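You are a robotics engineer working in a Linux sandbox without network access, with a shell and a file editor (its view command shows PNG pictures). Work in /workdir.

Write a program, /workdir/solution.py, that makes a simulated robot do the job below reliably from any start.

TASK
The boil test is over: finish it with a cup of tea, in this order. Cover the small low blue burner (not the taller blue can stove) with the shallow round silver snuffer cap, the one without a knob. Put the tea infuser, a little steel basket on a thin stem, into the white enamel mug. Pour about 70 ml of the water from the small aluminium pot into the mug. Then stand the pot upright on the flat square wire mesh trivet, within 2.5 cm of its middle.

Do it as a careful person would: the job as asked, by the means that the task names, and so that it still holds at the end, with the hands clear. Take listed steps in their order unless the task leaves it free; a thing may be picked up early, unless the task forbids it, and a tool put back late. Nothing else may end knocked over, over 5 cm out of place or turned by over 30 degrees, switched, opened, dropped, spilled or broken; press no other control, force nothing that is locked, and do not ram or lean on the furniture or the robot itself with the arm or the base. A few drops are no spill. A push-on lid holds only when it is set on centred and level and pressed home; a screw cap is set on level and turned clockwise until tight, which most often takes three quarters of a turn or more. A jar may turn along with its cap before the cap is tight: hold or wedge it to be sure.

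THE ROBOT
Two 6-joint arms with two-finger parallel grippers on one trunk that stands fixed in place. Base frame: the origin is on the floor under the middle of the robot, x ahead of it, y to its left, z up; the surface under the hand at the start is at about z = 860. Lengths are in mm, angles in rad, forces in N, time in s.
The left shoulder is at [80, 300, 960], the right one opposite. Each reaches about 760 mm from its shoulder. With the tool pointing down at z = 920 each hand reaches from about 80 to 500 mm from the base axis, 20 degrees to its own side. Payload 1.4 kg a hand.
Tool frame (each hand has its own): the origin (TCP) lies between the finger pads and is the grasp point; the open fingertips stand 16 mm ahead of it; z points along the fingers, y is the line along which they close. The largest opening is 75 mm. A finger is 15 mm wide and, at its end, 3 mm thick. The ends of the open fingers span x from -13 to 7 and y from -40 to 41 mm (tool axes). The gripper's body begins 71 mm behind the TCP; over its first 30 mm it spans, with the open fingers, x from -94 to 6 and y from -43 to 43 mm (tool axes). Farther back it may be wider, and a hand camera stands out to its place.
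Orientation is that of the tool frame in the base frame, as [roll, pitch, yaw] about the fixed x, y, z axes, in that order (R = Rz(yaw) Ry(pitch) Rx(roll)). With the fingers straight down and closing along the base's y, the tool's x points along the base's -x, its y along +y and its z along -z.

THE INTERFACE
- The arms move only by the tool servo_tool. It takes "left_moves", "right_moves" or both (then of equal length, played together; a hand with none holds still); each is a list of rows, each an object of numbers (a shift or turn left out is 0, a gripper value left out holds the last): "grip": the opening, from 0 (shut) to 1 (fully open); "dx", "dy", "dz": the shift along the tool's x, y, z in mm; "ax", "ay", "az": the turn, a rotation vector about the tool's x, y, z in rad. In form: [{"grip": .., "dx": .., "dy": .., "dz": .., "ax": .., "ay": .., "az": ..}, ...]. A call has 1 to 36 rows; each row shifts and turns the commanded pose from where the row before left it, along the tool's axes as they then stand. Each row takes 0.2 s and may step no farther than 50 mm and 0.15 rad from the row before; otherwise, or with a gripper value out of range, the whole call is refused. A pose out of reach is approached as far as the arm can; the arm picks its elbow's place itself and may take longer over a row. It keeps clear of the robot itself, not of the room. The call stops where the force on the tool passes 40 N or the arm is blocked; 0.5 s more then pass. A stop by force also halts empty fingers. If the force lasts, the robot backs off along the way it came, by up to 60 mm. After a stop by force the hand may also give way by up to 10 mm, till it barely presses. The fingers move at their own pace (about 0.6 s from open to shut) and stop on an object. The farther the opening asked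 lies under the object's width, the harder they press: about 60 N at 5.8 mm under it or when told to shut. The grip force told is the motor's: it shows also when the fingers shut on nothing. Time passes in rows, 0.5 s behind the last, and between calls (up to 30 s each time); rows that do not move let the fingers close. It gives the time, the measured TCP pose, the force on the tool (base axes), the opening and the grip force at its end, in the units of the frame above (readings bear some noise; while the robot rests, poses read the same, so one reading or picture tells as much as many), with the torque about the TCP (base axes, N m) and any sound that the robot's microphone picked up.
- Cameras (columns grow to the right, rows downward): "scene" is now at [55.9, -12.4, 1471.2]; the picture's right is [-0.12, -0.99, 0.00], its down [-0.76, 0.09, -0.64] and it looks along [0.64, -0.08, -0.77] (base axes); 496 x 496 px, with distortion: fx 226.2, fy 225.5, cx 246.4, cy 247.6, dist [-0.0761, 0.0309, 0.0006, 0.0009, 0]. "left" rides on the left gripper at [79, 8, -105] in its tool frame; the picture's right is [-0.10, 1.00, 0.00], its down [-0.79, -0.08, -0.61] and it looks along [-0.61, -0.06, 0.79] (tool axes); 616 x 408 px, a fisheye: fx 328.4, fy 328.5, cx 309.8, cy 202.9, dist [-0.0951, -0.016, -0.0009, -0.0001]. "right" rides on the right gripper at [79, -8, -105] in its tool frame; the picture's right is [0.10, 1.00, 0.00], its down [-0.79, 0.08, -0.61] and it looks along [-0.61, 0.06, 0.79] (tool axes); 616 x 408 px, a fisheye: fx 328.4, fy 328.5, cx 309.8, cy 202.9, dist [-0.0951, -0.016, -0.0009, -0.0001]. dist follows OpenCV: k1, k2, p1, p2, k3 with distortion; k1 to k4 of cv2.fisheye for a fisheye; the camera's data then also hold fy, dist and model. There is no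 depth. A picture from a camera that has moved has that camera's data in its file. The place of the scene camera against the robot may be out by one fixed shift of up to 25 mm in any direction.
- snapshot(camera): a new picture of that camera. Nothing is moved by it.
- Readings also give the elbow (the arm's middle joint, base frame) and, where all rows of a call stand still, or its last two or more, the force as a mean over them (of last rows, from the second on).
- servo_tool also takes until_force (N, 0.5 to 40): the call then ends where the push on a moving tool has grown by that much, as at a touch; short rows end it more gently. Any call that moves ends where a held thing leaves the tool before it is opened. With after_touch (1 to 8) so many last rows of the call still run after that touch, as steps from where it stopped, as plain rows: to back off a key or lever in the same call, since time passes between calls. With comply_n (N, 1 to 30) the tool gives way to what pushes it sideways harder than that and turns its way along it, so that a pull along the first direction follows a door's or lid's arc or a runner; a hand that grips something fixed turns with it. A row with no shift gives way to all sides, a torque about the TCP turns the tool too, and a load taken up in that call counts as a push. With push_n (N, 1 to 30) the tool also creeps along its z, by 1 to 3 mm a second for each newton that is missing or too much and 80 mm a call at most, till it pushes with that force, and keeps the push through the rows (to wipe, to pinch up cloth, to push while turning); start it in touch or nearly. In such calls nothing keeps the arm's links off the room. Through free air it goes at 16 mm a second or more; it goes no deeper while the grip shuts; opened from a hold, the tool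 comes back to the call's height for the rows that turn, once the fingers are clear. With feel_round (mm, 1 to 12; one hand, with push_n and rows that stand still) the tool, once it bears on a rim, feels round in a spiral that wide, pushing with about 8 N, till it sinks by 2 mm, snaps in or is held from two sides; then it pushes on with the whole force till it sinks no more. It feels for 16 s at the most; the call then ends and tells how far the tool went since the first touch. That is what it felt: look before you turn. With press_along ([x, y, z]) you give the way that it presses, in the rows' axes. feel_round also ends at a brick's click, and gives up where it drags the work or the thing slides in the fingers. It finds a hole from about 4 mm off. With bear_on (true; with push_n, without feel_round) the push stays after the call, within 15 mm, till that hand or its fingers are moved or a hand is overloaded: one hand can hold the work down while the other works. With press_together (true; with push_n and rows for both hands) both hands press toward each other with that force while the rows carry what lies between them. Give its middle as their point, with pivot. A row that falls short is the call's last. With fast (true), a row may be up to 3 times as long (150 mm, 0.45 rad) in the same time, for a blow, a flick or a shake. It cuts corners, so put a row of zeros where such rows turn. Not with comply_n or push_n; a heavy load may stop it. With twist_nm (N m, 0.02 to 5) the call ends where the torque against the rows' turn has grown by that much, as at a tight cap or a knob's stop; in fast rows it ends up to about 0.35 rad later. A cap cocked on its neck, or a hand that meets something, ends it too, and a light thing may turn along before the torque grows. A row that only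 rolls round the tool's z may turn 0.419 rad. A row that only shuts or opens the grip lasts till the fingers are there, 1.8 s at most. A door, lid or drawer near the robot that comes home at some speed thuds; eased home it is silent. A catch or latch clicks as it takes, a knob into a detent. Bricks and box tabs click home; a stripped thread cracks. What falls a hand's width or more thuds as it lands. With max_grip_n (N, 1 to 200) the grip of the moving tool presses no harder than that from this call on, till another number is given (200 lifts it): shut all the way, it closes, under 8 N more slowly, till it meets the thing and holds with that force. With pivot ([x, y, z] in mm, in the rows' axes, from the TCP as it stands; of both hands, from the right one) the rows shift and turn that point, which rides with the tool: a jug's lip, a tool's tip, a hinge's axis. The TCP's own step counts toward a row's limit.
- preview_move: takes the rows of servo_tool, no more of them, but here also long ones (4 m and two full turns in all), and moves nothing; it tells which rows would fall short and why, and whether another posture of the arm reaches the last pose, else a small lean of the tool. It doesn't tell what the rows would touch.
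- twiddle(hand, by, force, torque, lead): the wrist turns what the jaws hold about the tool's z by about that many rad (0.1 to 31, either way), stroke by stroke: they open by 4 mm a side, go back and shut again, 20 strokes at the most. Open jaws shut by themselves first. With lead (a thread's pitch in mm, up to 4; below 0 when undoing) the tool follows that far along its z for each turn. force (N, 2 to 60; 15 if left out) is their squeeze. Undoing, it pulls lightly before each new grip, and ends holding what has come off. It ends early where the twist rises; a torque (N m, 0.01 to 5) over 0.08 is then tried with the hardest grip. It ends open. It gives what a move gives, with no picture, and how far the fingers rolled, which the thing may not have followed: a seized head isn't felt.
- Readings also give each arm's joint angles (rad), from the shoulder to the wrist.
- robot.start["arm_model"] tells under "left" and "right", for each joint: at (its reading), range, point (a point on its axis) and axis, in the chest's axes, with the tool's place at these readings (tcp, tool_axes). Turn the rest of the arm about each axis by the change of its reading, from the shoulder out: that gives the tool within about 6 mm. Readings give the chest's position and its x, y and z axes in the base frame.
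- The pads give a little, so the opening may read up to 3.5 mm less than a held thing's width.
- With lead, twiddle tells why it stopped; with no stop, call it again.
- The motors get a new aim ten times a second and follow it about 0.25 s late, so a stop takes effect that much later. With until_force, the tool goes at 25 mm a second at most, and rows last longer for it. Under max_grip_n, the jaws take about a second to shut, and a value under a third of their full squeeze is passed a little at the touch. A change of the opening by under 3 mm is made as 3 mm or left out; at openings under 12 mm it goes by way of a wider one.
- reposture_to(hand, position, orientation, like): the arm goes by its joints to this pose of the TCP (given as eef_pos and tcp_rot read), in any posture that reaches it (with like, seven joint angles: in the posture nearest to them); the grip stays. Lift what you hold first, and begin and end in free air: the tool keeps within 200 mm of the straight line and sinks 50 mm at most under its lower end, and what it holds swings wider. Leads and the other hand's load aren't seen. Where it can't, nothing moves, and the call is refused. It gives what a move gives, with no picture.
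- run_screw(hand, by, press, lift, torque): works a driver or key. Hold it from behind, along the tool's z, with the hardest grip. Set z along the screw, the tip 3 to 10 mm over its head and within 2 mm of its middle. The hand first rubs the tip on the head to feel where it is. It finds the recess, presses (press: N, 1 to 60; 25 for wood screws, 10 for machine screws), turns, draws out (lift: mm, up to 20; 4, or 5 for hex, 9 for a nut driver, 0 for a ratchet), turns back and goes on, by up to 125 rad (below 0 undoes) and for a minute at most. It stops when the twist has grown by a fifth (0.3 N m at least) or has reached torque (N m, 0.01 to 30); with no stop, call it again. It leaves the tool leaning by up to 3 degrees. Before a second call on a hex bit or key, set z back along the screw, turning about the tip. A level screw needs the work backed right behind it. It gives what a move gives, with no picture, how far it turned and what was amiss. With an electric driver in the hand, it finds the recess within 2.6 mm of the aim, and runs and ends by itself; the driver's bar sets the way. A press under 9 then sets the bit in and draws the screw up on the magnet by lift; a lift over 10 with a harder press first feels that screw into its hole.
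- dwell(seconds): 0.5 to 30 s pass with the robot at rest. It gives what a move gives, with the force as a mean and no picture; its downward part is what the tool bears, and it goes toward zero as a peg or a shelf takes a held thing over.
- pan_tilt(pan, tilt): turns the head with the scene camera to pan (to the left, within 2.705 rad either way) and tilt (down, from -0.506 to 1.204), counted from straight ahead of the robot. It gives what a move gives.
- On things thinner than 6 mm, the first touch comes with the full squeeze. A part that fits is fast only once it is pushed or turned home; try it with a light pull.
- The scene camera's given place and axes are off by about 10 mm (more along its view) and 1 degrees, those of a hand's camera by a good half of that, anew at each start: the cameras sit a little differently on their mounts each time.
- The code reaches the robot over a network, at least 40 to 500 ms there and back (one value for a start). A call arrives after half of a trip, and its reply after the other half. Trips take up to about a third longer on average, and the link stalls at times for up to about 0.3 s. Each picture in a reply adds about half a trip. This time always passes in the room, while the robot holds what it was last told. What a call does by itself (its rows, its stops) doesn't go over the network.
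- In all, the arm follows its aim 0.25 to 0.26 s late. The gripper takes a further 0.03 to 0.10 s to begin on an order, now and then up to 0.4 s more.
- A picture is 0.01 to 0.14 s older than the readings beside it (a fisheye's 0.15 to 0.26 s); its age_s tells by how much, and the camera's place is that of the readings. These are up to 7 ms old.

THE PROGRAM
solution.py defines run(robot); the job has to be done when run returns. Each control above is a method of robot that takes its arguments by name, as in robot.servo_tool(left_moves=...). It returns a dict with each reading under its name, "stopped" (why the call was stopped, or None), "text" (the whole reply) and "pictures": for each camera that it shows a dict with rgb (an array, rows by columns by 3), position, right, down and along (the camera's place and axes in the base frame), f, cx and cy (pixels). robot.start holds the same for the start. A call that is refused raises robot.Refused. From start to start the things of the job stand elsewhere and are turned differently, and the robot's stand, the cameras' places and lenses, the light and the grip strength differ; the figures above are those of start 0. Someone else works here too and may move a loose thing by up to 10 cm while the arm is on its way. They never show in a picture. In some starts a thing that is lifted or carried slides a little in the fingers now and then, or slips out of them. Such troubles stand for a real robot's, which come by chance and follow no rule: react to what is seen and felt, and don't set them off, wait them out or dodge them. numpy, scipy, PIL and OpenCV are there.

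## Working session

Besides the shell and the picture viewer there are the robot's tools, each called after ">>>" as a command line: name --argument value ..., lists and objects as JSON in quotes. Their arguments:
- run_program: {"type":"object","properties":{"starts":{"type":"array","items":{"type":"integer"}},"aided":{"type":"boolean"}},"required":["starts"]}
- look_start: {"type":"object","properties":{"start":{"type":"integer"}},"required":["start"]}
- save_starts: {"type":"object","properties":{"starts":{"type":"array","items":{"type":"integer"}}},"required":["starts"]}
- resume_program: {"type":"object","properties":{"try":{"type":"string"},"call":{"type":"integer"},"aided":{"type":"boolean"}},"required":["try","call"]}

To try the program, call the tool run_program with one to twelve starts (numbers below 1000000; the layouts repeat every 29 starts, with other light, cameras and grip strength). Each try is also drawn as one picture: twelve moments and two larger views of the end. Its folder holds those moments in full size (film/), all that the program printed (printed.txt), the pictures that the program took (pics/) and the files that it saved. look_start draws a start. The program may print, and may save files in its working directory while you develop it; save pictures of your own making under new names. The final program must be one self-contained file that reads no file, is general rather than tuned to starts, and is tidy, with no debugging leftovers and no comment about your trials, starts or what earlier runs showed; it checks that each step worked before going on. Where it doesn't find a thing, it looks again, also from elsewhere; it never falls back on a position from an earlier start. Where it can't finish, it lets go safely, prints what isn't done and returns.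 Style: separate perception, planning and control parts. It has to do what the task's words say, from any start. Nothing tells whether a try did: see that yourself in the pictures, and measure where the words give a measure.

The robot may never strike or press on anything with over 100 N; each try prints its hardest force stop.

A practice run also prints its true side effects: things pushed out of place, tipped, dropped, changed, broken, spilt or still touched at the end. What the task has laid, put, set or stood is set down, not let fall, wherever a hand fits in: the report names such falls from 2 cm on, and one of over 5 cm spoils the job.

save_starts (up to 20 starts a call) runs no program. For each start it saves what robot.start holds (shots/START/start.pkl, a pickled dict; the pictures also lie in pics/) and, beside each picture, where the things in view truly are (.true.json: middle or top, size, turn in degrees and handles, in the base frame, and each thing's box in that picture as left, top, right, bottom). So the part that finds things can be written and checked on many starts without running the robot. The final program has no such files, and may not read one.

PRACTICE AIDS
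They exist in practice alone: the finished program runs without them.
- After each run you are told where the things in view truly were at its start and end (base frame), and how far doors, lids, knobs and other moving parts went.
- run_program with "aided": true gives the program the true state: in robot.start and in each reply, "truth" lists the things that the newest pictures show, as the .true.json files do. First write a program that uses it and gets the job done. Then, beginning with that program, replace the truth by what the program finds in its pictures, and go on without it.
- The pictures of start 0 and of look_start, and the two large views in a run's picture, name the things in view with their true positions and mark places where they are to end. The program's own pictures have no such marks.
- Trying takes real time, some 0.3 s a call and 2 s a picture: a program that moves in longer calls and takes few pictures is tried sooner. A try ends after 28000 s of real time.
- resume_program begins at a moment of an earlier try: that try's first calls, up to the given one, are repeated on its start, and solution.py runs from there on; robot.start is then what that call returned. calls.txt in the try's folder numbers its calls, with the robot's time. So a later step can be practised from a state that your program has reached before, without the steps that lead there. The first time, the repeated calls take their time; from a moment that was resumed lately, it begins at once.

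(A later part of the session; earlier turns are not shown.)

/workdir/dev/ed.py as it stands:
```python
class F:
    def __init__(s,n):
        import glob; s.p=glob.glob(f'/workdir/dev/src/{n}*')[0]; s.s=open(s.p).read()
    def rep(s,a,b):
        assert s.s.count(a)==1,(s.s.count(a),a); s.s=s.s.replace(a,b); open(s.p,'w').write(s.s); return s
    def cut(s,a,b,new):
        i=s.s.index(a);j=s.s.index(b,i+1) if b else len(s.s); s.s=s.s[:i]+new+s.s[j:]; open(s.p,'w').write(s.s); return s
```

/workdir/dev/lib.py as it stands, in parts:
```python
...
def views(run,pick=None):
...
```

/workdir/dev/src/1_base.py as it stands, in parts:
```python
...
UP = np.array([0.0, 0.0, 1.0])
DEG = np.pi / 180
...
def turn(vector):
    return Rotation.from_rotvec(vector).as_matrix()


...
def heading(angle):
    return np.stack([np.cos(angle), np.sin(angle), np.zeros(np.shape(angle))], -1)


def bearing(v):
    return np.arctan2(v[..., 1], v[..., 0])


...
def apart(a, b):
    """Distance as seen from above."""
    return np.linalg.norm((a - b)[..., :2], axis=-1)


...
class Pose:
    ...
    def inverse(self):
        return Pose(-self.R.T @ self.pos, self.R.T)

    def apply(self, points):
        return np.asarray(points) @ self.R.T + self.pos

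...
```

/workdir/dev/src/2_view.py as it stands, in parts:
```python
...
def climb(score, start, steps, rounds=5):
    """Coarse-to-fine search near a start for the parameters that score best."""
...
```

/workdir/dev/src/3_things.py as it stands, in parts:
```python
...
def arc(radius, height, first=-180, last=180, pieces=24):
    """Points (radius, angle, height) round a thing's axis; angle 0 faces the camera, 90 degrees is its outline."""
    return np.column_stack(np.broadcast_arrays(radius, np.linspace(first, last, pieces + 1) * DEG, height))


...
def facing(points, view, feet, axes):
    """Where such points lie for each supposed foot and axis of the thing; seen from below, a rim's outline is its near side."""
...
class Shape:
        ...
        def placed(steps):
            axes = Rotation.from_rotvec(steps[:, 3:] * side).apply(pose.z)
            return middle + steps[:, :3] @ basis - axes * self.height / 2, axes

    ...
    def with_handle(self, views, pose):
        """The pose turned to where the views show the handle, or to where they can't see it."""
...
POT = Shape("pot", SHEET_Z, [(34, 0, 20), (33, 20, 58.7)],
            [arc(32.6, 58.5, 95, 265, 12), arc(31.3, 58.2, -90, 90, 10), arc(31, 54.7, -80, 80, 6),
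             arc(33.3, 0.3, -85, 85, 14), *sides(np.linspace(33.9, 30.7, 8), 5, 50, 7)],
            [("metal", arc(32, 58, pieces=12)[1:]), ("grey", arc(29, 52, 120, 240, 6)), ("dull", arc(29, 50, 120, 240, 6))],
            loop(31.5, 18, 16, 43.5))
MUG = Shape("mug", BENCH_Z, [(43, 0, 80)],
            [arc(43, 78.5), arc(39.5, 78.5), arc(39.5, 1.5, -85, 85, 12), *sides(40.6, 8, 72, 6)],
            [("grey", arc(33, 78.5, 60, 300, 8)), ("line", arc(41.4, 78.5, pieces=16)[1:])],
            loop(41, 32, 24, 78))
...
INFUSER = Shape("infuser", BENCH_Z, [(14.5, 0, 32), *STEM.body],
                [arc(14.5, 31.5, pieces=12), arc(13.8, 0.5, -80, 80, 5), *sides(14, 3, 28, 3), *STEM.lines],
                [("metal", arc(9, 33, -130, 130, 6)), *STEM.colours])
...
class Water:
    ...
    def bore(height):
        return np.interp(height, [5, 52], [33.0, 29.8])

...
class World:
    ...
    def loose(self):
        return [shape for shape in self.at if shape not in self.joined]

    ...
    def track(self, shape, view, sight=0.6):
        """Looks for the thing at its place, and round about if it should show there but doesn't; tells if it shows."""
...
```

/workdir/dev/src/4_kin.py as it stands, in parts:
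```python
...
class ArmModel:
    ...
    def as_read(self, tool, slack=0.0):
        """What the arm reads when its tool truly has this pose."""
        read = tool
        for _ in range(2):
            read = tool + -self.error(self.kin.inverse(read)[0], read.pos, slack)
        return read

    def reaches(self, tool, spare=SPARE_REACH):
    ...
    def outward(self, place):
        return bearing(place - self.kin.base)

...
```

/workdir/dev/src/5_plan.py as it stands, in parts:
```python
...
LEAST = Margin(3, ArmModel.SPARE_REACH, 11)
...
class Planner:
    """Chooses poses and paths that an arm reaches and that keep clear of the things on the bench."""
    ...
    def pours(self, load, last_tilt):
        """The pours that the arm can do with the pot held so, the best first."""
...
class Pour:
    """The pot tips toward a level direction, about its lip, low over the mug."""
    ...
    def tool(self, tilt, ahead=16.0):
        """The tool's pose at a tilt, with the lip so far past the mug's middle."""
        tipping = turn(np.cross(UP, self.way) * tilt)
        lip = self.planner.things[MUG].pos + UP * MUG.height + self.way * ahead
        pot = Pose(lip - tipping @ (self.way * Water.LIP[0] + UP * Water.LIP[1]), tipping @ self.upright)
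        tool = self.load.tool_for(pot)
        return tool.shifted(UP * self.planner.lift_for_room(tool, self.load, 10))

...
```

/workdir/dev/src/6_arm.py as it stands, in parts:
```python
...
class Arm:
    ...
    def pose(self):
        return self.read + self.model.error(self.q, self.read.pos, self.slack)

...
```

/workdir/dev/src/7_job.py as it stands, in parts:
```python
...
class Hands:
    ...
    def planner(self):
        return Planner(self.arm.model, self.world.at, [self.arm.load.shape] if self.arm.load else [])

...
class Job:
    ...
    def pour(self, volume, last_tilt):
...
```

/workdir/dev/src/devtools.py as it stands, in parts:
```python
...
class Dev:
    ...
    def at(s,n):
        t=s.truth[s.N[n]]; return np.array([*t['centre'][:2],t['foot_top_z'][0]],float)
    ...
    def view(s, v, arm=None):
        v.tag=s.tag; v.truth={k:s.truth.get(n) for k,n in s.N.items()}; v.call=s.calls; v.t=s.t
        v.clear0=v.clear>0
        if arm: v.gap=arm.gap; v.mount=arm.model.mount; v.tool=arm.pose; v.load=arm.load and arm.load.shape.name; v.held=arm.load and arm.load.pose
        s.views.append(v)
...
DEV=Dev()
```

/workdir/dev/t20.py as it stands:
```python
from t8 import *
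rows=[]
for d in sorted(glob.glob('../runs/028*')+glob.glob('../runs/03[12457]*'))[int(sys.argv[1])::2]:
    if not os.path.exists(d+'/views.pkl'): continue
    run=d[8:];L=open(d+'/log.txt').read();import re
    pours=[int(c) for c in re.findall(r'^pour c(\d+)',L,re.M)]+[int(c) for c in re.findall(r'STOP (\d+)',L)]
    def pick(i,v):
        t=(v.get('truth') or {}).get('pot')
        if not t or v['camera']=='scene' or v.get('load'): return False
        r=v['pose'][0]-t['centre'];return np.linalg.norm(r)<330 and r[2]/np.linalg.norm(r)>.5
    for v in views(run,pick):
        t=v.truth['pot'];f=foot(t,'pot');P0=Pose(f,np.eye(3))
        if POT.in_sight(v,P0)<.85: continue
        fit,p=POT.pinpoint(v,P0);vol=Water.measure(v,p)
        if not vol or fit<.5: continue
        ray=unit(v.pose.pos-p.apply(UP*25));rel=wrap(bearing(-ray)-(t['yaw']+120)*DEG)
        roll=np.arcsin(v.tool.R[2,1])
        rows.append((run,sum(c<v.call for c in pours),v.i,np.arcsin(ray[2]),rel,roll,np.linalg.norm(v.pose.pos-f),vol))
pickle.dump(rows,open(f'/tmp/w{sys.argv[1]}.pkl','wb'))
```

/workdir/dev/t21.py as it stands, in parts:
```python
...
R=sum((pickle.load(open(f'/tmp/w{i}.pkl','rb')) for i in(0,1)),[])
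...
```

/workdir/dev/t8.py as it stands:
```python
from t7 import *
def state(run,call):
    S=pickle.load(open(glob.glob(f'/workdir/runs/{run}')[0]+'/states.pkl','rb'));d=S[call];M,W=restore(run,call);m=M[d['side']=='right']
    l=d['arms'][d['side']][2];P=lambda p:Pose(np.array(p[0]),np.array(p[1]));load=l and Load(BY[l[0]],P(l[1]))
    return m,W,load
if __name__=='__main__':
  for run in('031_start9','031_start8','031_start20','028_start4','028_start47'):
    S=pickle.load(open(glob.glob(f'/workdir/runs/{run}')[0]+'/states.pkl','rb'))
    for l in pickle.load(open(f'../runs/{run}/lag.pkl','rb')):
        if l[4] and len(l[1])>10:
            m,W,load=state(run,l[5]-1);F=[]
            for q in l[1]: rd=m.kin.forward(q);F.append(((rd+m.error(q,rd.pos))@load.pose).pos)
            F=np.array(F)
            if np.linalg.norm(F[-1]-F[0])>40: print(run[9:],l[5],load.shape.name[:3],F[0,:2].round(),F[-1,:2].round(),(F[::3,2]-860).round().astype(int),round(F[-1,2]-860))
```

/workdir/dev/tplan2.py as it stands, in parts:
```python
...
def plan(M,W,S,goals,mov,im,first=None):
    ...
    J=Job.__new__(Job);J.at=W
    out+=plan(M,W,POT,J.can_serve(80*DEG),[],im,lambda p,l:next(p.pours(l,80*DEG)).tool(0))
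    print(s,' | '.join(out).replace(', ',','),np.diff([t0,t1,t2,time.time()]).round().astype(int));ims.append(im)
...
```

```bash
cd /workdir/dev; python3 - <<'E'
from ed import F
f=F(3)
f.rep("    HEAD = 7.5  # how high the water stands over the lip in a brisk pour\n","    LOPSIDED = np.array([-1.1, -1.65, 0])  # how far the water's edge lies off the pot's axis near the floor\n    HEAD = 6.5  # how high the water stands over the lip in a brisk pour\n")
f.rep("""        wall = np.vstack([facing(arc(cls.bore(h), h, 110, 250, 40), view, pose.pos[None], UP) for h in heights])
""","""        wall = np.vstack([facing(arc(cls.bore(h) + 2 * deep, h, 110, 250, 40), view, pose.apply([cls.LOPSIDED * deep ** 2]), UP)
                          for h, deep in zip(heights, (cls.LIP[1] - heights) / 50)])
""")
f.rep("""        feet, axes = placed(best[None])
""","""        if 0 < abs(best[3]) < self.LEAST_TIP:
            best, _ = climb(score, best * [1, 1, 1, 0], spacing * [1, 1, 1, 0], 4)
        feet, axes = placed(best[None])
""")
f.rep("""    handle: list = ()  # its handle's middle line (radius, height)
""","""    handle: list = ()  # its handle's middle line (radius, height)

    LEAST_TIP = 5 * DEG  # one view can't tell a smaller one from none
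""")
f=F(7)
f.rep("""            views.append(view)
            volumes +=""","""            views.append(view)
            self.at[POT] = POT.with_handle(views, self.at[POT])
            volumes +=""")
f.rep("""        self.at[POT] = POT.with_handle(views, self.at[POT])
        print(" handle""","""        print(" handle""")
f.rep("head=-3)","head=-4)").rep("70.0, 45.0","70.0, 54.0")
E
cat > t23.py <<'E'
from t8 import *
for call in(197,252):
    m,W,load=state('037_start11',call-1);P=Planner(m,W,[POT]);print('load tilt',np.arccos((load.pose.R.T@[0,0,-1])[2])/DEG,load.pose.pos,W[INFUSER].pos,W[MUG].pos)
    out=m.outward(W[MUG].pos);o=[]
    for swing,aside in product(P.SWINGS[::2],np.arange(-55,56,11)*DEG):
        p=Pour(P,load,turn(UP*(out+swing-load.hand_yaw)),heading(out+swing+aside));r=[]
        for t in np.linspace(86*DEG,0,6):
            q,left=m.kin.inverse(m.as_read(p.tool(t)));lo,hi=m.kin.range.T;j=np.minimum(q-lo,hi-q);r.append((left,j.min()/DEG,j.argmin()))
        r=np.array(r);o.append((min(r[:,0].min()-8,2.6*r[:,1].min()-7),round(swing/DEG),round(aside/DEG),r[:,0].round(),r[:,1].round(),r[:,2]))
    for x in sorted(o,key=lambda x:-x[0])[:4]: print(*x)
E
python3 t23.py; sed -i 's/P0=Pose(f,np.eye(3))/P0=Pose(f,turn(UP*DEG*(t["yaw"]+120)))/' t20.py; (python3 t20.py 0 & python3 t20.py 1; wait); python3 t21.py | head -1
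```

```text
load tilt 46.40233951067223 [30.16  1.04 29.84] [549.  -43.  863.5] [554.5 -36.5 860. ]
8.45693298164349 -30 -55 [32. 23. 21. 18. 16. 29.] [36. 38. 35. 33. 32. 41.] [4. 3. 3. 3. 3. 3.]
2.9428477641649806 30 55 [24. 17. 16. 11. 15. 42.] [28. 34. 32. 28. 31. 48.] [4. 3. 3. 3. 3. 3.]
1.5722100463662514 -40 -55 [70. 51. 37. 23. 10. 11.] [41. 52. 43. 35. 26. 29.] [5. 5. 3. 3. 3. 3.]
0.14288214419224232 40 55 [62. 45. 33. 16.  8. 15.] [35. 50. 41. 31. 26. 32.] [4. 3. 3. 3. 3. 3.]
load tilt 46.81664516211258 [32.54  1.56 30.64] [560.5 -40.5 863.5] [566. -34. 860.]
-1.141401798193101 -30 -55 [21. 13. 11.  9.  7. 20.] [36. 35. 31. 28. 27. 38.] [4. 3. 3. 3. 3. 3.]
-6.635613702495789 30 55 [14.  8.  6.  1.  6. 33.] [29. 30. 27. 20. 27. 46.] [4. 3. 3. 2. 3. 3.]
-7.918484627680186 -40 -55 [60. 41. 27. 14.  0.  1.] [41. 50. 41. 32. 14. 20.] [5. 3. 3. 3. 2. 2.]
-9.167567676662202 40 55 [53. 35. 23.  6. -1.  5.] [35. 48. 39. 27. 12. 27.] [4. 3. 3. 3. 2. 3.]
[-2.2  2.  -0.8 -1.4  0.9 -0.9  6.4]
```

```bash
cd /workdir/dev; python3 t21.py | tail -19 | awk '{printf "%s %s%s %s; ", substr($1,10),$2,$3,$5}'; echo; python3 - <<'E'
from ed import F
f=F(3)
f.rep('''    def track(self, shape, view, sight=0.6):
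        """Looks for the thing at its place, and round about if it should show there but doesn't; tells if it shows."""
''','''    def track(self, shape, view, sight=0.6, near=300):
        """Looks for the thing at its place, and round about if it should show there but doesn't; tells if it shows.

        A small change of place is believed only if it is seen from above and from near enough.
        """
''').rep("apart(view.pose.pos, centre) < 300","apart(view.pose.pos, centre) < near")
f=F(7)
f.rep("""        seen = [shape for shape in self.world.loose() if shape is not held and self.world.track(shape, view)]
""","""        seen = [shape for shape in self.world.loose()
                if shape is not held and self.world.track(shape, view, near=160 if held else 300)]
""").rep("np.linalg.norm(seen.pos - supposed.pos) > 14","np.linalg.norm(seen.pos - supposed.pos) > 16")
f.rep("any(planner.pours(load, tilt))","any(planner.pours(load, tilt, margin.reach))")
f.rep("plan = next(hands.planner.pours(arm.load, last_tilt), None)","plan = next((one for spare in (18, LEAST.reach) for one in hands.planner.pours(arm.load, last_tilt, spare)), None)")
f=F(5)
f.rep("def pours(self, load, last_tilt):","def pours(self, load, last_tilt, spare_reach):").rep("self.model.reaches(pour.tool(tilt))","self.model.reaches(pour.tool(tilt), spare_reach)")
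f.rep("""        for _, pour in sorted(choices, key=lambda choice: choice[0]):
""","""        for _, pour in sorted(choices, key=lambda choice: choice[0]):
            DEV.pour_cost = round(_)  #DEV
""")
F(7).rep('''{bearing(plan.tool(0).z) / DEG:.0f}")''','''{bearing(plan.tool(0).z) / DEG:.0f} cost {DEV.pour_cost}")''')
E
sed -i 's/lambda p,l:next(p.pours(l,80\*DEG)).tool(0))/lambda p,l:next(x for sp in(18,8) for x in p.pours(l,80*DEG,sp)).tool(0));out=[o for o in out[-2:] if "shift pot" in o]+[out[-1],str(DEV.pour_cost)]/' tplan2.py
(python3 tplan2.py a $(seq 0 14) > /tmp/a.txt 2>&1 & python3 tplan2.py b $(seq 15 28) > /tmp/b.txt 2>&1; wait); cat /tmp/a.txt /tmp/b.txt
```

```text
4 [93.23.] 71; 47 [92.26.] 66; 20 [94.20.] 74; 8 [90.15.] 75; 9 [85.12.] 74; 10 [100.29.] 70; 16 [90.15.] 75; 22 [99.32.] 67; 8 [92.30.] 62; 10 [84.16.] 69; 12 [100.37.] 63; 20 [94.22.] 72; 10 [100.25.] 74; 16 [92.21.] 71; 28 [97.27.] 70; 11 [91.17.] 74; 22 [98.31.] 67; 24 [98.25.] 72; 9 [93.19.] 74; 
0 r l46 s-15 (24,24,4) | 11 [4 0 0]
1 shift pot [700 -80] r l62 s6 (6,14,30) | r l58 s0 (24,24,12) | 9 [ 7  0 15]
2 r l54 s0 (24,24,8) | 14 [0 2 0]
3 r l62 s20 (24,24,39) | 7 [0 0 0]
4 shift pot [ 660 -100] r l64 s0 (24,24,43) | r l54 s35 (24,24,24) | 16 [0 0 2]
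5 r l48 s0 (24,24,2) | 10 [0 0 0]
6 r l46 s10 (24,24,7) | 10 [2 0 0]
7 r l62 s25 (24,24,30) | 7 [0 0 1]
8 shift pot [ 700 -120] r l68 s0 (24,14,47) | r l56 s-15 (24,24,14) | 10 [0 1 2]
9 shift pot [ 700 -120] r l70 s0 (13,9,49) | r l60 s-30 (24,24,27) | 7 [1 0 8]
10 r l46 s0 (24,24,0) | 11 [2 2 0]
11 shift pot [680  20] l l68 s0 (13,24,47) | l l64 s-35 (13,14,35) | 33 [1 0 4]
12 r l54 s0 (24,24,8) | 10 [2 0 0]
13 r l46 s0 (24,24,0) | 12 [3 0 0]
14 r l52 s0 (24,24,6) | 14 [2 0 0]
15 r l52 s-5 (24,24,7) | 8 [0 0 0]
16 r l60 s0 (24,24,22) | 8 [2 0 1]
17 shift pot [680 -40] r l60 s-6 (13,24,25) | r l56 s0 (24,24,10) | 8 [0 0 4]
18 r l54 s0 (24,24,8) | 10 [4 0 0]
19 r l60 s0 (24,24,14) | 16 [1 0 0]
20 r l64 s-30 (13,14,45) | 10 [2 0 2]
21 r l62 s-25 (24,24,38) | 10 [0 0 0]
22 l l64 s-5 (13,24,33) | 20 [1 0 1]
23 r l46 s-5 (24,24,9) | 10 [2 0 0]
24 l l62 s-15 (24,24,28) | 31 [2 0 1]
25 r l58 s0 (24,24,12) | 10 [1 2 0]
26 r l46 s0 (24,24,0) | 12 [6 0 0]
27 r l52 s10 (24,24,25) | 8 [0 0 1]
28 r l64 s25 (13,24,45) | 10 [0 0 1]
```

```bash
cd /workdir/dev && ./build.sh && wc -l ../solution.py src/* && cat build.sh
```

```text
1943 ../solution.py
  1943 ../solution.py
   118 src/1_base.py
   357 src/2_view.py
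   382 src/3_things.py
   116 src/4_kin.py
   342 src/5_plan.py
   111 src/6_arm.py
   455 src/7_job.py
    62 src/devtools.py
  3886 total
#!/bin/bash
cd /workdir/dev
if [ "$1" = final ]; then cat src/[1-9]*.py | grep -v '#DEV$' > ../solution.py
else cat src/1_base.py src/devtools.py src/[2-9]*.py $1 > ../solution.py; fi
python3 -m py_compile ../solution.py && wc -l ../solution.py
```

```bash
cd /workdir/dev && cat src/1_base.py src/2_view.py
```

```text
"""Snuff the burner, put the infuser in the mug, pour 70 ml and stand the pot on the trivet.

Lengths are in mm, angles in rad and volumes in ml; places are in the base frame unless said otherwise.
"""
from copy import copy
from dataclasses import dataclass
from functools import lru_cache
from itertools import combinations, islice, product

import cv2
import numpy as np
from scipy.linalg import block_diag
from scipy.ndimage import gaussian_filter1d, maximum_filter1d
from scipy.optimize import brentq
from scipy.signal import find_peaks
from scipy.spatial.transform import Rotation

cv2.setNumThreads(1)

BENCH_Z = 860.0
SHEET_Z = BENCH_Z + 1.5
OPENING = 75.0
UP = np.array([0.0, 0.0, 1.0])
DEG = np.pi / 180


class Trouble(Exception):
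    """A step can't be done."""


class Setback(Trouble):
    """A step has gone wrong, but may be tried again."""


# ======================================================================================
# Geometry
# ======================================================================================

def unit(v):
    return v / np.linalg.norm(v, axis=-1, keepdims=True)


def turn(vector):
    return Rotation.from_rotvec(vector).as_matrix()


def turn_vector(matrix):
    return Rotation.from_matrix(matrix).as_rotvec()


def heading(angle):
    return np.stack([np.cos(angle), np.sin(angle), np.zeros(np.shape(angle))], -1)


def bearing(v):
    return np.arctan2(v[..., 1], v[..., 0])


def wrap(angle):
    return (angle + np.pi) % (2 * np.pi) - np.pi


def apart(a, b):
    """Distance as seen from above."""
    return np.linalg.norm((a - b)[..., :2], axis=-1)


def lattice(*axes):
    return np.stack(np.meshgrid(*axes, indexing="ij"), -1).reshape(-1, len(axes))


def level_grid(xs, ys, z):
    return lattice(xs, ys, [z]).reshape(len(xs), len(ys), 3)


def on_bench(places):
    """Whether places lie in the part of the bench that the hands can work in."""
    return (places[..., 0] > 280) & (places[..., 0] < 850) & (np.abs(places[..., 1]) < 460)


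@dataclass(frozen=True)
class Pose:
    pos: np.ndarray
    R: np.ndarray

    @property
    def z(self):
        return self.R[:, 2]

    def __matmul__(self, other):
        return Pose(self.pos + self.R @ other.pos, self.R @ other.R)

    def __sub__(self, other):
        """The shift and turn, in base axes, that lead from the other pose to this one."""
        return np.r_[self.pos - other.pos, turn_vector(self.R @ other.R.T)]

    def __add__(self, step):
        return Pose(self.pos + step[:3], turn(step[3:]) @ self.R)

    def shifted(self, shift):
        return Pose(self.pos + shift, self.R)

    def levelled(self, height):
        return Pose(np.r_[self.pos[:2], height], turn(UP * bearing(self.R[:, 0])))

    def inverse(self):
        return Pose(-self.R.T @ self.pos, self.R.T)

    def apply(self, points):
        return np.asarray(points) @ self.R.T + self.pos

    def steps_to(self, end, length):
        """Poses along the straight way to another, no more than a length apart; a turn counts as its arc at 300 mm."""
        way = end - self
        count = int(max(np.linalg.norm(way[:3]), 300 * np.linalg.norm(way[3:])) / length) + 1
        return [self + way * part for part in np.arange(1, count + 1) / count]


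# ======================================================================================
# Perception: cameras and their true poses
# ======================================================================================

def blur(image, sigma):
    return cv2.GaussianBlur(image, (0, 0), sigma)


def sample(image, pixels):
    """Interpolated values of an image at any array of pixel places; zero outside."""
    flat = np.clip(pixels, -9, 9999).reshape(-1, 2).astype(np.float32)
    rows = np.pad(flat, ((0, -len(flat) % 512), (0, 0))).reshape(-1, 512, 2)
    values = cv2.remap(image, rows, None, cv2.INTER_LINEAR).reshape((-1,) + image.shape[2:])
    return values[:len(flat)].reshape(pixels.shape[:-1] + image.shape[2:])


def flanks(line, reach):
    """The pixels to the left and to the right of each piece of a line of pixels."""
    middle = (line[..., 1:, :] + line[..., :-1, :]) / 2
    normal = reach * unit(np.diff(line, axis=-2) + 1e-9)[..., ::-1] * [-1, 1]
    return middle - normal, middle + normal


def across(image, line, reach):
    left, right = flanks(line, reach)
    return sample(image, right) - sample(image, left)


def climb(score, start, steps, rounds=5):
    """Coarse-to-fine search near a start for the parameters that score best."""
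    best, steps = np.array(start, float), np.array(steps, float)
    moves = lattice(*[[0, -1, 1] if step else [0] for step in steps])
    for _ in range(rounds):
        for _ in range(12):
            values = score(best + moves * steps)
            best = best + moves[values.argmax()] * steps
            if values.argmax() == 0:
                break
        steps /= 2
    return best, values.max()


@dataclass(eq=False)
class Photo:
    rgb: np.ndarray
    wood: np.ndarray = None  # the colour that the bench's wood has in it


class View:
    """A picture with its lens, the pose read for its camera and the best known true pose."""

    def __init__(self, camera, picture):
        self.camera = camera
        self.photo = Photo(picture["rgb"])
        self.focal = np.array([picture["f"], picture.get("fy", picture["f"])])
        self.centre = np.array([picture["cx"], picture["cy"]])
        self.dist = np.array(picture.get("dist", np.zeros(5)), float)
        self.fisheye = picture.get("model") == "fisheye"
        axes = np.column_stack([picture[k] for k in ("right", "down", "along")])
        self.pose = self.read = Pose(np.array(picture["position"], float), turn(turn_vector(axes)))
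        self.error_basis = np.eye(6)
        self.clear = self.field()

    @property
    def rgb(self):
        return self.photo.rgb.astype(np.float32)

    @property
    def cues(self):
        return recent_cues(self.photo)

    def field(self):
        """Which pixels the lens fills."""
        field = np.pad(np.ones(np.subtract(self.rgb.shape[:2], 4), np.float32), 2)
        if self.fisheye:
            rows, cols = np.indices(field.shape)
            field[np.hypot(cols - self.centre[0], rows - self.centre[1]) > 0.92 * self.focal[0]] = 0
        return field

    def whole(self):
        view = copy(self)
        view.clear = self.field()
        return view

    def project(self, points):
        x, y, z = np.moveaxis((points - self.pose.pos) @ self.pose.R, -1, 0)
        k = self.dist
        if self.fisheye:
            r = np.hypot(x, y) + 1e-9
            t = np.minimum(np.arctan2(r, z), 1.4)
            gain = t * np.polyval([k[3], k[2], k[1], k[0], 1], t * t) / r
            a, b = x * gain, y * gain
        else:
            z = np.maximum(z, 1.0)
            x, y = x / z, y / z
            r2 = x * x + y * y
            gain = np.polyval([k[4], k[1], k[0], 1], r2)
            a = x * gain + 2 * k[2] * x * y + k[3] * (r2 + 2 * x * x)
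            b = y * gain + k[2] * (r2 + 2 * y * y) + 2 * k[3] * x * y
        return np.stack([a, b], -1) * self.focal + self.centre

    def edge_width(self, places):
        """The blur, in pixels, that suits the edges of things at these places."""
        pixels_per_mm = self.focal[0] / np.linalg.norm(places - self.pose.pos, axis=-1)
        return np.array([0.8, 1.5, 2.5])[np.digitize(pixels_per_mm, [0.7, 1.4])]

    def without(self, *polygons, margin=3):
        """The same view with these parts out of sight."""
        hidden = np.zeros(self.clear.shape, np.uint8)
        for polygon in polygons:
            cv2.fillPoly(hidden, [np.clip(polygon, -3000, 3000).astype(np.int32)], 1)
        view = copy(self)
        view.clear = self.clear * (cv2.dilate(hidden, np.ones((2 * margin + 1,) * 2, np.uint8)) == 0)
        return view


FINGER_OUTLINE = np.array([
    [-54, 3, -38], [-38.5, 1.3, -22.5], [-22.5, 0.1, -6.5], [-10, -0.7, 6], [-3.5, -0.6, 12.5], [2, 0.9, 18],
    [5.7, 1.7, 14.7], [6.3, 3, 10.7], [6.3, 5.2, -1.5], [6.3, 8, -15], [6.3, 17, -37], [6.3, 23, -50],
    [6.3, 24, -75], [-80, 3, -75]])
PALM_OUTLINE = np.array([[6, -62, -70], [-70, -45, -50], [-70, 0, -45], [-70, 45, -50], [6, 62, -70],
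                         [6, 62, -130], [6, -62, -130]])


def finger_outlines(gap):
    """The fingers' outlines as the hand's camera sees them, in tool axes."""
    return [(FINGER_OUTLINE + [0, gap / 2, 0]) * [1, side, 1] for side in (-1, 1)]


def find_mount(view, tool, gap):
    """How well the fingers' outline is found, and the camera's true pose in tool axes that it gives."""
    red = blur(view.rgb[..., 0], 1.0) + 10
    knots = np.arange(1, 10.01, 0.25)
    lines = [tool.apply(np.column_stack([np.interp(knots, range(len(outline)), c) for c in outline.T]))
             for outline in finger_outlines(gap)]
    lines = np.array([lines[0], lines[1][::-1]])

    def rise(shifts, image, reach):
        return across(image, view.project(lines + (shifts @ view.pose.R.T)[:, None, None]), reach)

    sideways = np.arange(-20, 21, 1.25)
    shifts = lattice(sideways, sideways, np.arange(-20, 21, 4))
    rough = np.tanh(rise(shifts, np.log(red), 3) / 0.3).mean((1, 2))
    shift, _ = climb(lambda s: rise(s, red, 1.2).mean((1, 2)), shifts[rough.argmax()], [0.6, 0.6, 2])
    return rough.max(), tool.inverse() @ view.pose.shifted(-view.pose.R @ shift)


class Overhead:
    """A view of the bench top redrawn as seen from straight above."""

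    CELL = 1.5
    GRID = level_grid(np.arange(280, 940, CELL), np.arange(-520, 520, CELL), BENCH_Z)

    def __init__(self, view):
        self.view, self.pose = view, view.pose
        pixels = view.project(self.GRID)
        rgb = sample(view.rgb, pixels) + 8
        distance = np.linalg.norm(self.GRID - view.pose.pos, axis=-1)
        steep = max(view.pose.pos[2] - BENCH_Z, 1) / distance
        self.grain = (distance / view.focal[0] / np.sqrt(steep) / self.CELL).astype(np.float32)
        usable = (sample(view.clear, pixels) > 0.99) & (steep > 0.22) & (self.grain < 4)
        self.usable = usable.astype(np.float32)
        self.light = np.log(rgb.mean(-1))
        smooth = blur(rgb, 1.5)
        redness = np.log(smooth[..., 0] / smooth[..., 1])
        wood = usable & (redness > 0.12) & (redness < 0.6)
        sheet = usable & (redness <= 0.12) & (self.light > (np.median(self.light[wood]) if wood.any() else 0) + 0.1)
        self.flat, self.sheet = wood | sheet, sheet

    def texture(self, sigma):
        def mean(s):
            return blur(self.light * self.usable, s) / (blur(self.usable, s) + 1e-6)
        return np.tanh((mean(sigma) - mean(6)) / 0.08) * self.usable

    def outdated(self):
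        return np.abs((self.view.pose - self.pose) * [1, 1, 1, 300, 300, 300]).max() > 0.7

    def shared_detail(self, other):
        return (self.usable * other.usable / (self.grain ** 2 + other.grain ** 2 + 3)).sum()


def patch_offset(patch, window):
    """Where a patch lies from the middle of a window, and how sharply that is known; None if it isn't there."""
    score = cv2.matchTemplate(window, patch, cv2.TM_CCOEFF_NORMED)
    _, best, _, (v, u) = cv2.minMaxLoc(score)
    if best < 0.6 or min(u, v) == 0 or max(u, v) == len(score) - 1:
        return None
    s = score[u - 1:u + 2, v - 1:v + 2].astype(float)
    cross = (s[0, 2] + s[2, 0] - s[0, 0] - s[2, 2]) / 4
    curve = np.array([[2 * best - s[0, 1] - s[2, 1], cross], [cross, 2 * best - s[1, 0] - s[1, 2]]])
    if np.linalg.det(curve) < 1e-5:
        return None
    step = np.linalg.solve(curve, [(s[2, 1] - s[0, 1]) / 2, (s[1, 2] - s[1, 0]) / 2])
    return np.array([u, v]) - len(score) // 2 + np.clip(step, -1, 1), np.linalg.cholesky(curve * 12 / (1.04 - best)).T


class Ties:
    """The rays along which two views see the same bits of the bench's texture."""

    PATCH = 14

    def __init__(self, top_a, top_b, search):
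        self.a, self.b = top_a.view, top_b.view
        n, edge = self.PATCH, self.PATCH + search
        both, flat, sheet = (cv2.blur(image.astype(np.float32), (2 * n + 1,) * 2)
                             for image in (top_a.usable * top_b.usable, top_a.flat, top_a.sheet))
        good = np.pad(((both > 0.97) & (flat > 0.8))[edge:-edge, edge:-edge], edge)
        places = np.argwhere(good[::n, ::n]) * n
        self.tried, self.count = len(places), 0
        if self.tried < 8:
            return
        coarser = np.median(top_b.grain[good]) ** 2 - np.median(top_a.grain[good]) ** 2
        image_a = top_a.texture(np.sqrt(0.6 + 0.6 * max(coarser, 0)))
        image_b = top_b.texture(np.sqrt(0.6 + 0.6 * max(-coarser, 0)))
        found = []
        for i, j in places:
            hit = patch_offset(image_a[i - n:i + n + 1, j - n:j + n + 1],
                               image_b[i - edge:i + edge + 1, j - edge:j + edge + 1])
            if hit:
                found.append((Overhead.GRID[i, j], [*hit[0], 0], hit[1], min(1, 1.5 * sheet[i, j])))
        if len(found) < 8:
            return
        here, offset, sharp, on_sheet = map(np.array, zip(*found))
        reach = here + offset * Overhead.CELL - top_b.pose.pos
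        onto_bench = np.eye(3)[:2] - reach[:, :2, None] / reach[:, 2, None, None] * UP
        self.gain = sharp @ onto_bench @ top_b.pose.R * np.linalg.norm(reach, axis=1)[:, None, None] / Overhead.CELL
        self.rays = unit(here - top_a.pose.pos) @ top_a.pose.R
        self.z = BENCH_Z + (SHEET_Z - BENCH_Z) * on_sheet
        self.count = len(found)

    def misfit(self):
        """The residuals, and their derivatives by the shift and turn of either camera."""
        a, b = self.a.pose, self.b.pose
        rays = self.rays @ a.R.T
        out = rays * ((self.z - a.pos[2]) / np.minimum(rays[:, 2], -0.02))[:, None]
        back = a.pos + out - b.pos
        length = np.linalg.norm(back, axis=1)[:, None, None]
        gain = self.gain @ b.R.T / length
        error = gain @ back[:, :, None]
        gain = gain - error * back[:, None] / length ** 2
        slide = gain @ (np.eye(3) - out[:, :, None] / out[:, 2, None, None] * UP)
        by_a = np.concatenate([slide, np.cross(out[:, None], slide)], 2)
        by_b = -np.concatenate([gain, np.cross(back[:, None], gain)], 2)
        return error[..., 0], by_a, by_b


class BenchMap:
    """Finds true camera poses from the bench's texture, and learns from them how the read poses err.

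    Each camera's error is linear in a few unknowns, whose spreads are given.
    """

    UNEXPLAINED = np.diag([0.9] * 3 + [0.22 * DEG] * 3) ** 2
    TIE_WORTH = 0.1
    MOSTLY_BARE = lattice(np.arange(330, 561, 10), np.arange(-400, 401, 10), [BENCH_Z])

    def __init__(self, spreads):
        self.spreads = spreads
        self.belief = {camera: (np.zeros(len(s)), np.diag(s ** 2)) for camera, s in spreads.items()}
        self.tops, self.ties, self.wood, self.clutter = [], [], {}, np.zeros((0, 3))

    def balance(self, view):
        """Tells the view the colour that the bench's wood had in that camera's first view."""
        if view.camera not in self.wood:
            pixels = view.project(self.MOSTLY_BARE)
            self.wood[view.camera] = np.median(sample(view.rgb, pixels)[sample(view.clear, pixels) > 0.99], axis=0)
        view.photo.wood = self.wood[view.camera]
        return view

    def error(self, camera, basis):
        return basis @ self.belief[camera][0]

    def adjust(self, views, expected, covariance, all_ties, softness):
        """Moves the views' cameras to where the ties and the expected poses agree best."""
        index = {view: slice(6 * i, 6 * i + 6) for i, view in enumerate(views)}
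        prior = np.linalg.inv(covariance)
        for soft in softness:
            H, g = prior.copy(), prior @ np.concatenate([v.pose - e for v, e in zip(views, expected)])
            for ties in all_ties:
                error, by_a, by_b = ties.misfit()
                weight = self.TIE_WORTH ** 0.5 / (1 + (error ** 2).sum(1) / soft ** 2)
                parts = [(index[view], (J * weight[:, None, None]).reshape(-1, 6))
                         for view, J in ((ties.a, by_a), (ties.b, by_b)) if view in index]
                for rows, J in parts:
                    g[rows] += J.T @ (error * weight[:, None]).ravel()
                    for cols, K in parts:
                        H[rows, cols] += J.T @ K
            for view, step in zip(views, -np.linalg.solve(H, g).reshape(-1, 6)):
                view.pose += step

    @staticmethod
    def consensus(all_ties, covariance):
        """The step of the camera that most ties vote for."""
        error, J, _ = (np.concatenate(part) for part in zip(*(ties.misfit() for ties in all_ties)))
        prior = np.linalg.inv(covariance)
        picks = np.random.default_rng(0).integers(len(error), size=(600, 3))
        A, b = J[picks].reshape(-1, 6, 6), error[picks].reshape(-1, 6, 1)
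        At = A.transpose(0, 2, 1)
        steps = -np.linalg.solve(At @ A + 16 * prior, At @ b)[..., 0]
        left = error + np.einsum("nij,kj->kni", J, steps)
        votes = np.exp(-(left ** 2).sum(-1) / 72).sum(1) - 0.3 * (steps @ prior * steps).sum(1)
        return steps[votes.argmax()]

    def expect(self, view):
        """Sets the view's pose by what is known of its camera's error, and gives that pose's covariance."""
        view.pose = view.read + self.error(view.camera, view.error_basis)
        return view.error_basis @ self.belief[view.camera][1] @ view.error_basis.T + self.UNEXPLAINED

    def locate(self, view):
        """Corrects the view's pose by the bench's texture and learns from it; tells whether that worked."""
        covariance = self.expect(view)
        expected = view.pose
        stages = [(34, 3, [10, 8, 6, 4, 3]), (9, 3, [10, 7, 5, 3, 3]), (3, 5, [2.5] * 5)]
        unsure = np.diag(covariance)[3:].max() > (0.8 * DEG) ** 2
        for search, partners, softness in stages[0 if unsure else 1:]:
            top = Overhead(view)
            tried = [Ties(top, other, search) for other in sorted(self.tops, key=top.shared_detail)[-partners:]]
            found = [ties for ties in tried if ties.count]
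            if not found:
                break
            if search > 10:
                view.pose += self.consensus(found, covariance)
            self.adjust([view], [expected], 4 * covariance, found, softness)
        agreeing = sum((np.linalg.norm(ties.misfit()[0], axis=1) < 2.5).sum() for ties in found)
        off = view.pose - expected
        view.info = (agreeing, sum(t.tried for t in tried), (off / [1, 1, 1, DEG, DEG, DEG]).round(1), round(off @ np.linalg.solve(covariance, off)))  #DEV
        if agreeing < max(60, 0.2 * sum(ties.tried for ties in tried)) or off @ np.linalg.solve(covariance, off) > 150:
            view.pose = expected
            return False
        self.add(view, found)
        return True

    def add(self, view, ties=()):
        self.ties += ties
        views = sorted([top.view for top in self.tops] + [view], key=lambda v: v.camera)
        groups = {v.camera: [w for w in views if w.camera == v.camera] for v in views}
        bases = {camera: np.vstack([v.error_basis for v in group]) for camera, group in groups.items()}
        blocks = {camera: (B * self.spreads[camera] ** 2) @ B.T + np.kron(np.eye(len(B) // 6), self.UNEXPLAINED)
                  for camera, B in bases.items()}
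        self.adjust(views, [v.read for v in views], block_diag(*blocks.values()), self.ties, [4, 3, 2.5, 2.5])
        for camera, B in bases.items():
            prior = np.diag(self.spreads[camera] ** 2)
            gain = prior @ B.T @ np.linalg.inv(blocks[camera])
            self.belief[camera] = gain @ np.concatenate([v.pose - v.read for v in groups[camera]]), prior - gain @ B @ prior
        self.tops = [Overhead(top.view) if top.outdated() else top for top in self.tops] + [Overhead(view)]

    def note_clutter(self, things):
        """Notes the places, other than those of the job's things, that few views show as bare."""
        bare = blur((sum(top.flat for top in self.tops) + 0.5) / (sum(top.usable for top in self.tops) + 1), 4)
        places = Overhead.GRID[::8, ::8][bare[::8, ::8] < 0.4]
        unknown = np.all([apart(places, pose.pos) > shape.radius + 35 for shape, pose in things.items()], axis=0)
        self.clutter = places[on_bench(places) & unknown]

    def off_clutter(self, places):
        return apart(places[:, None], self.clutter).min(1, initial=np.inf)
```

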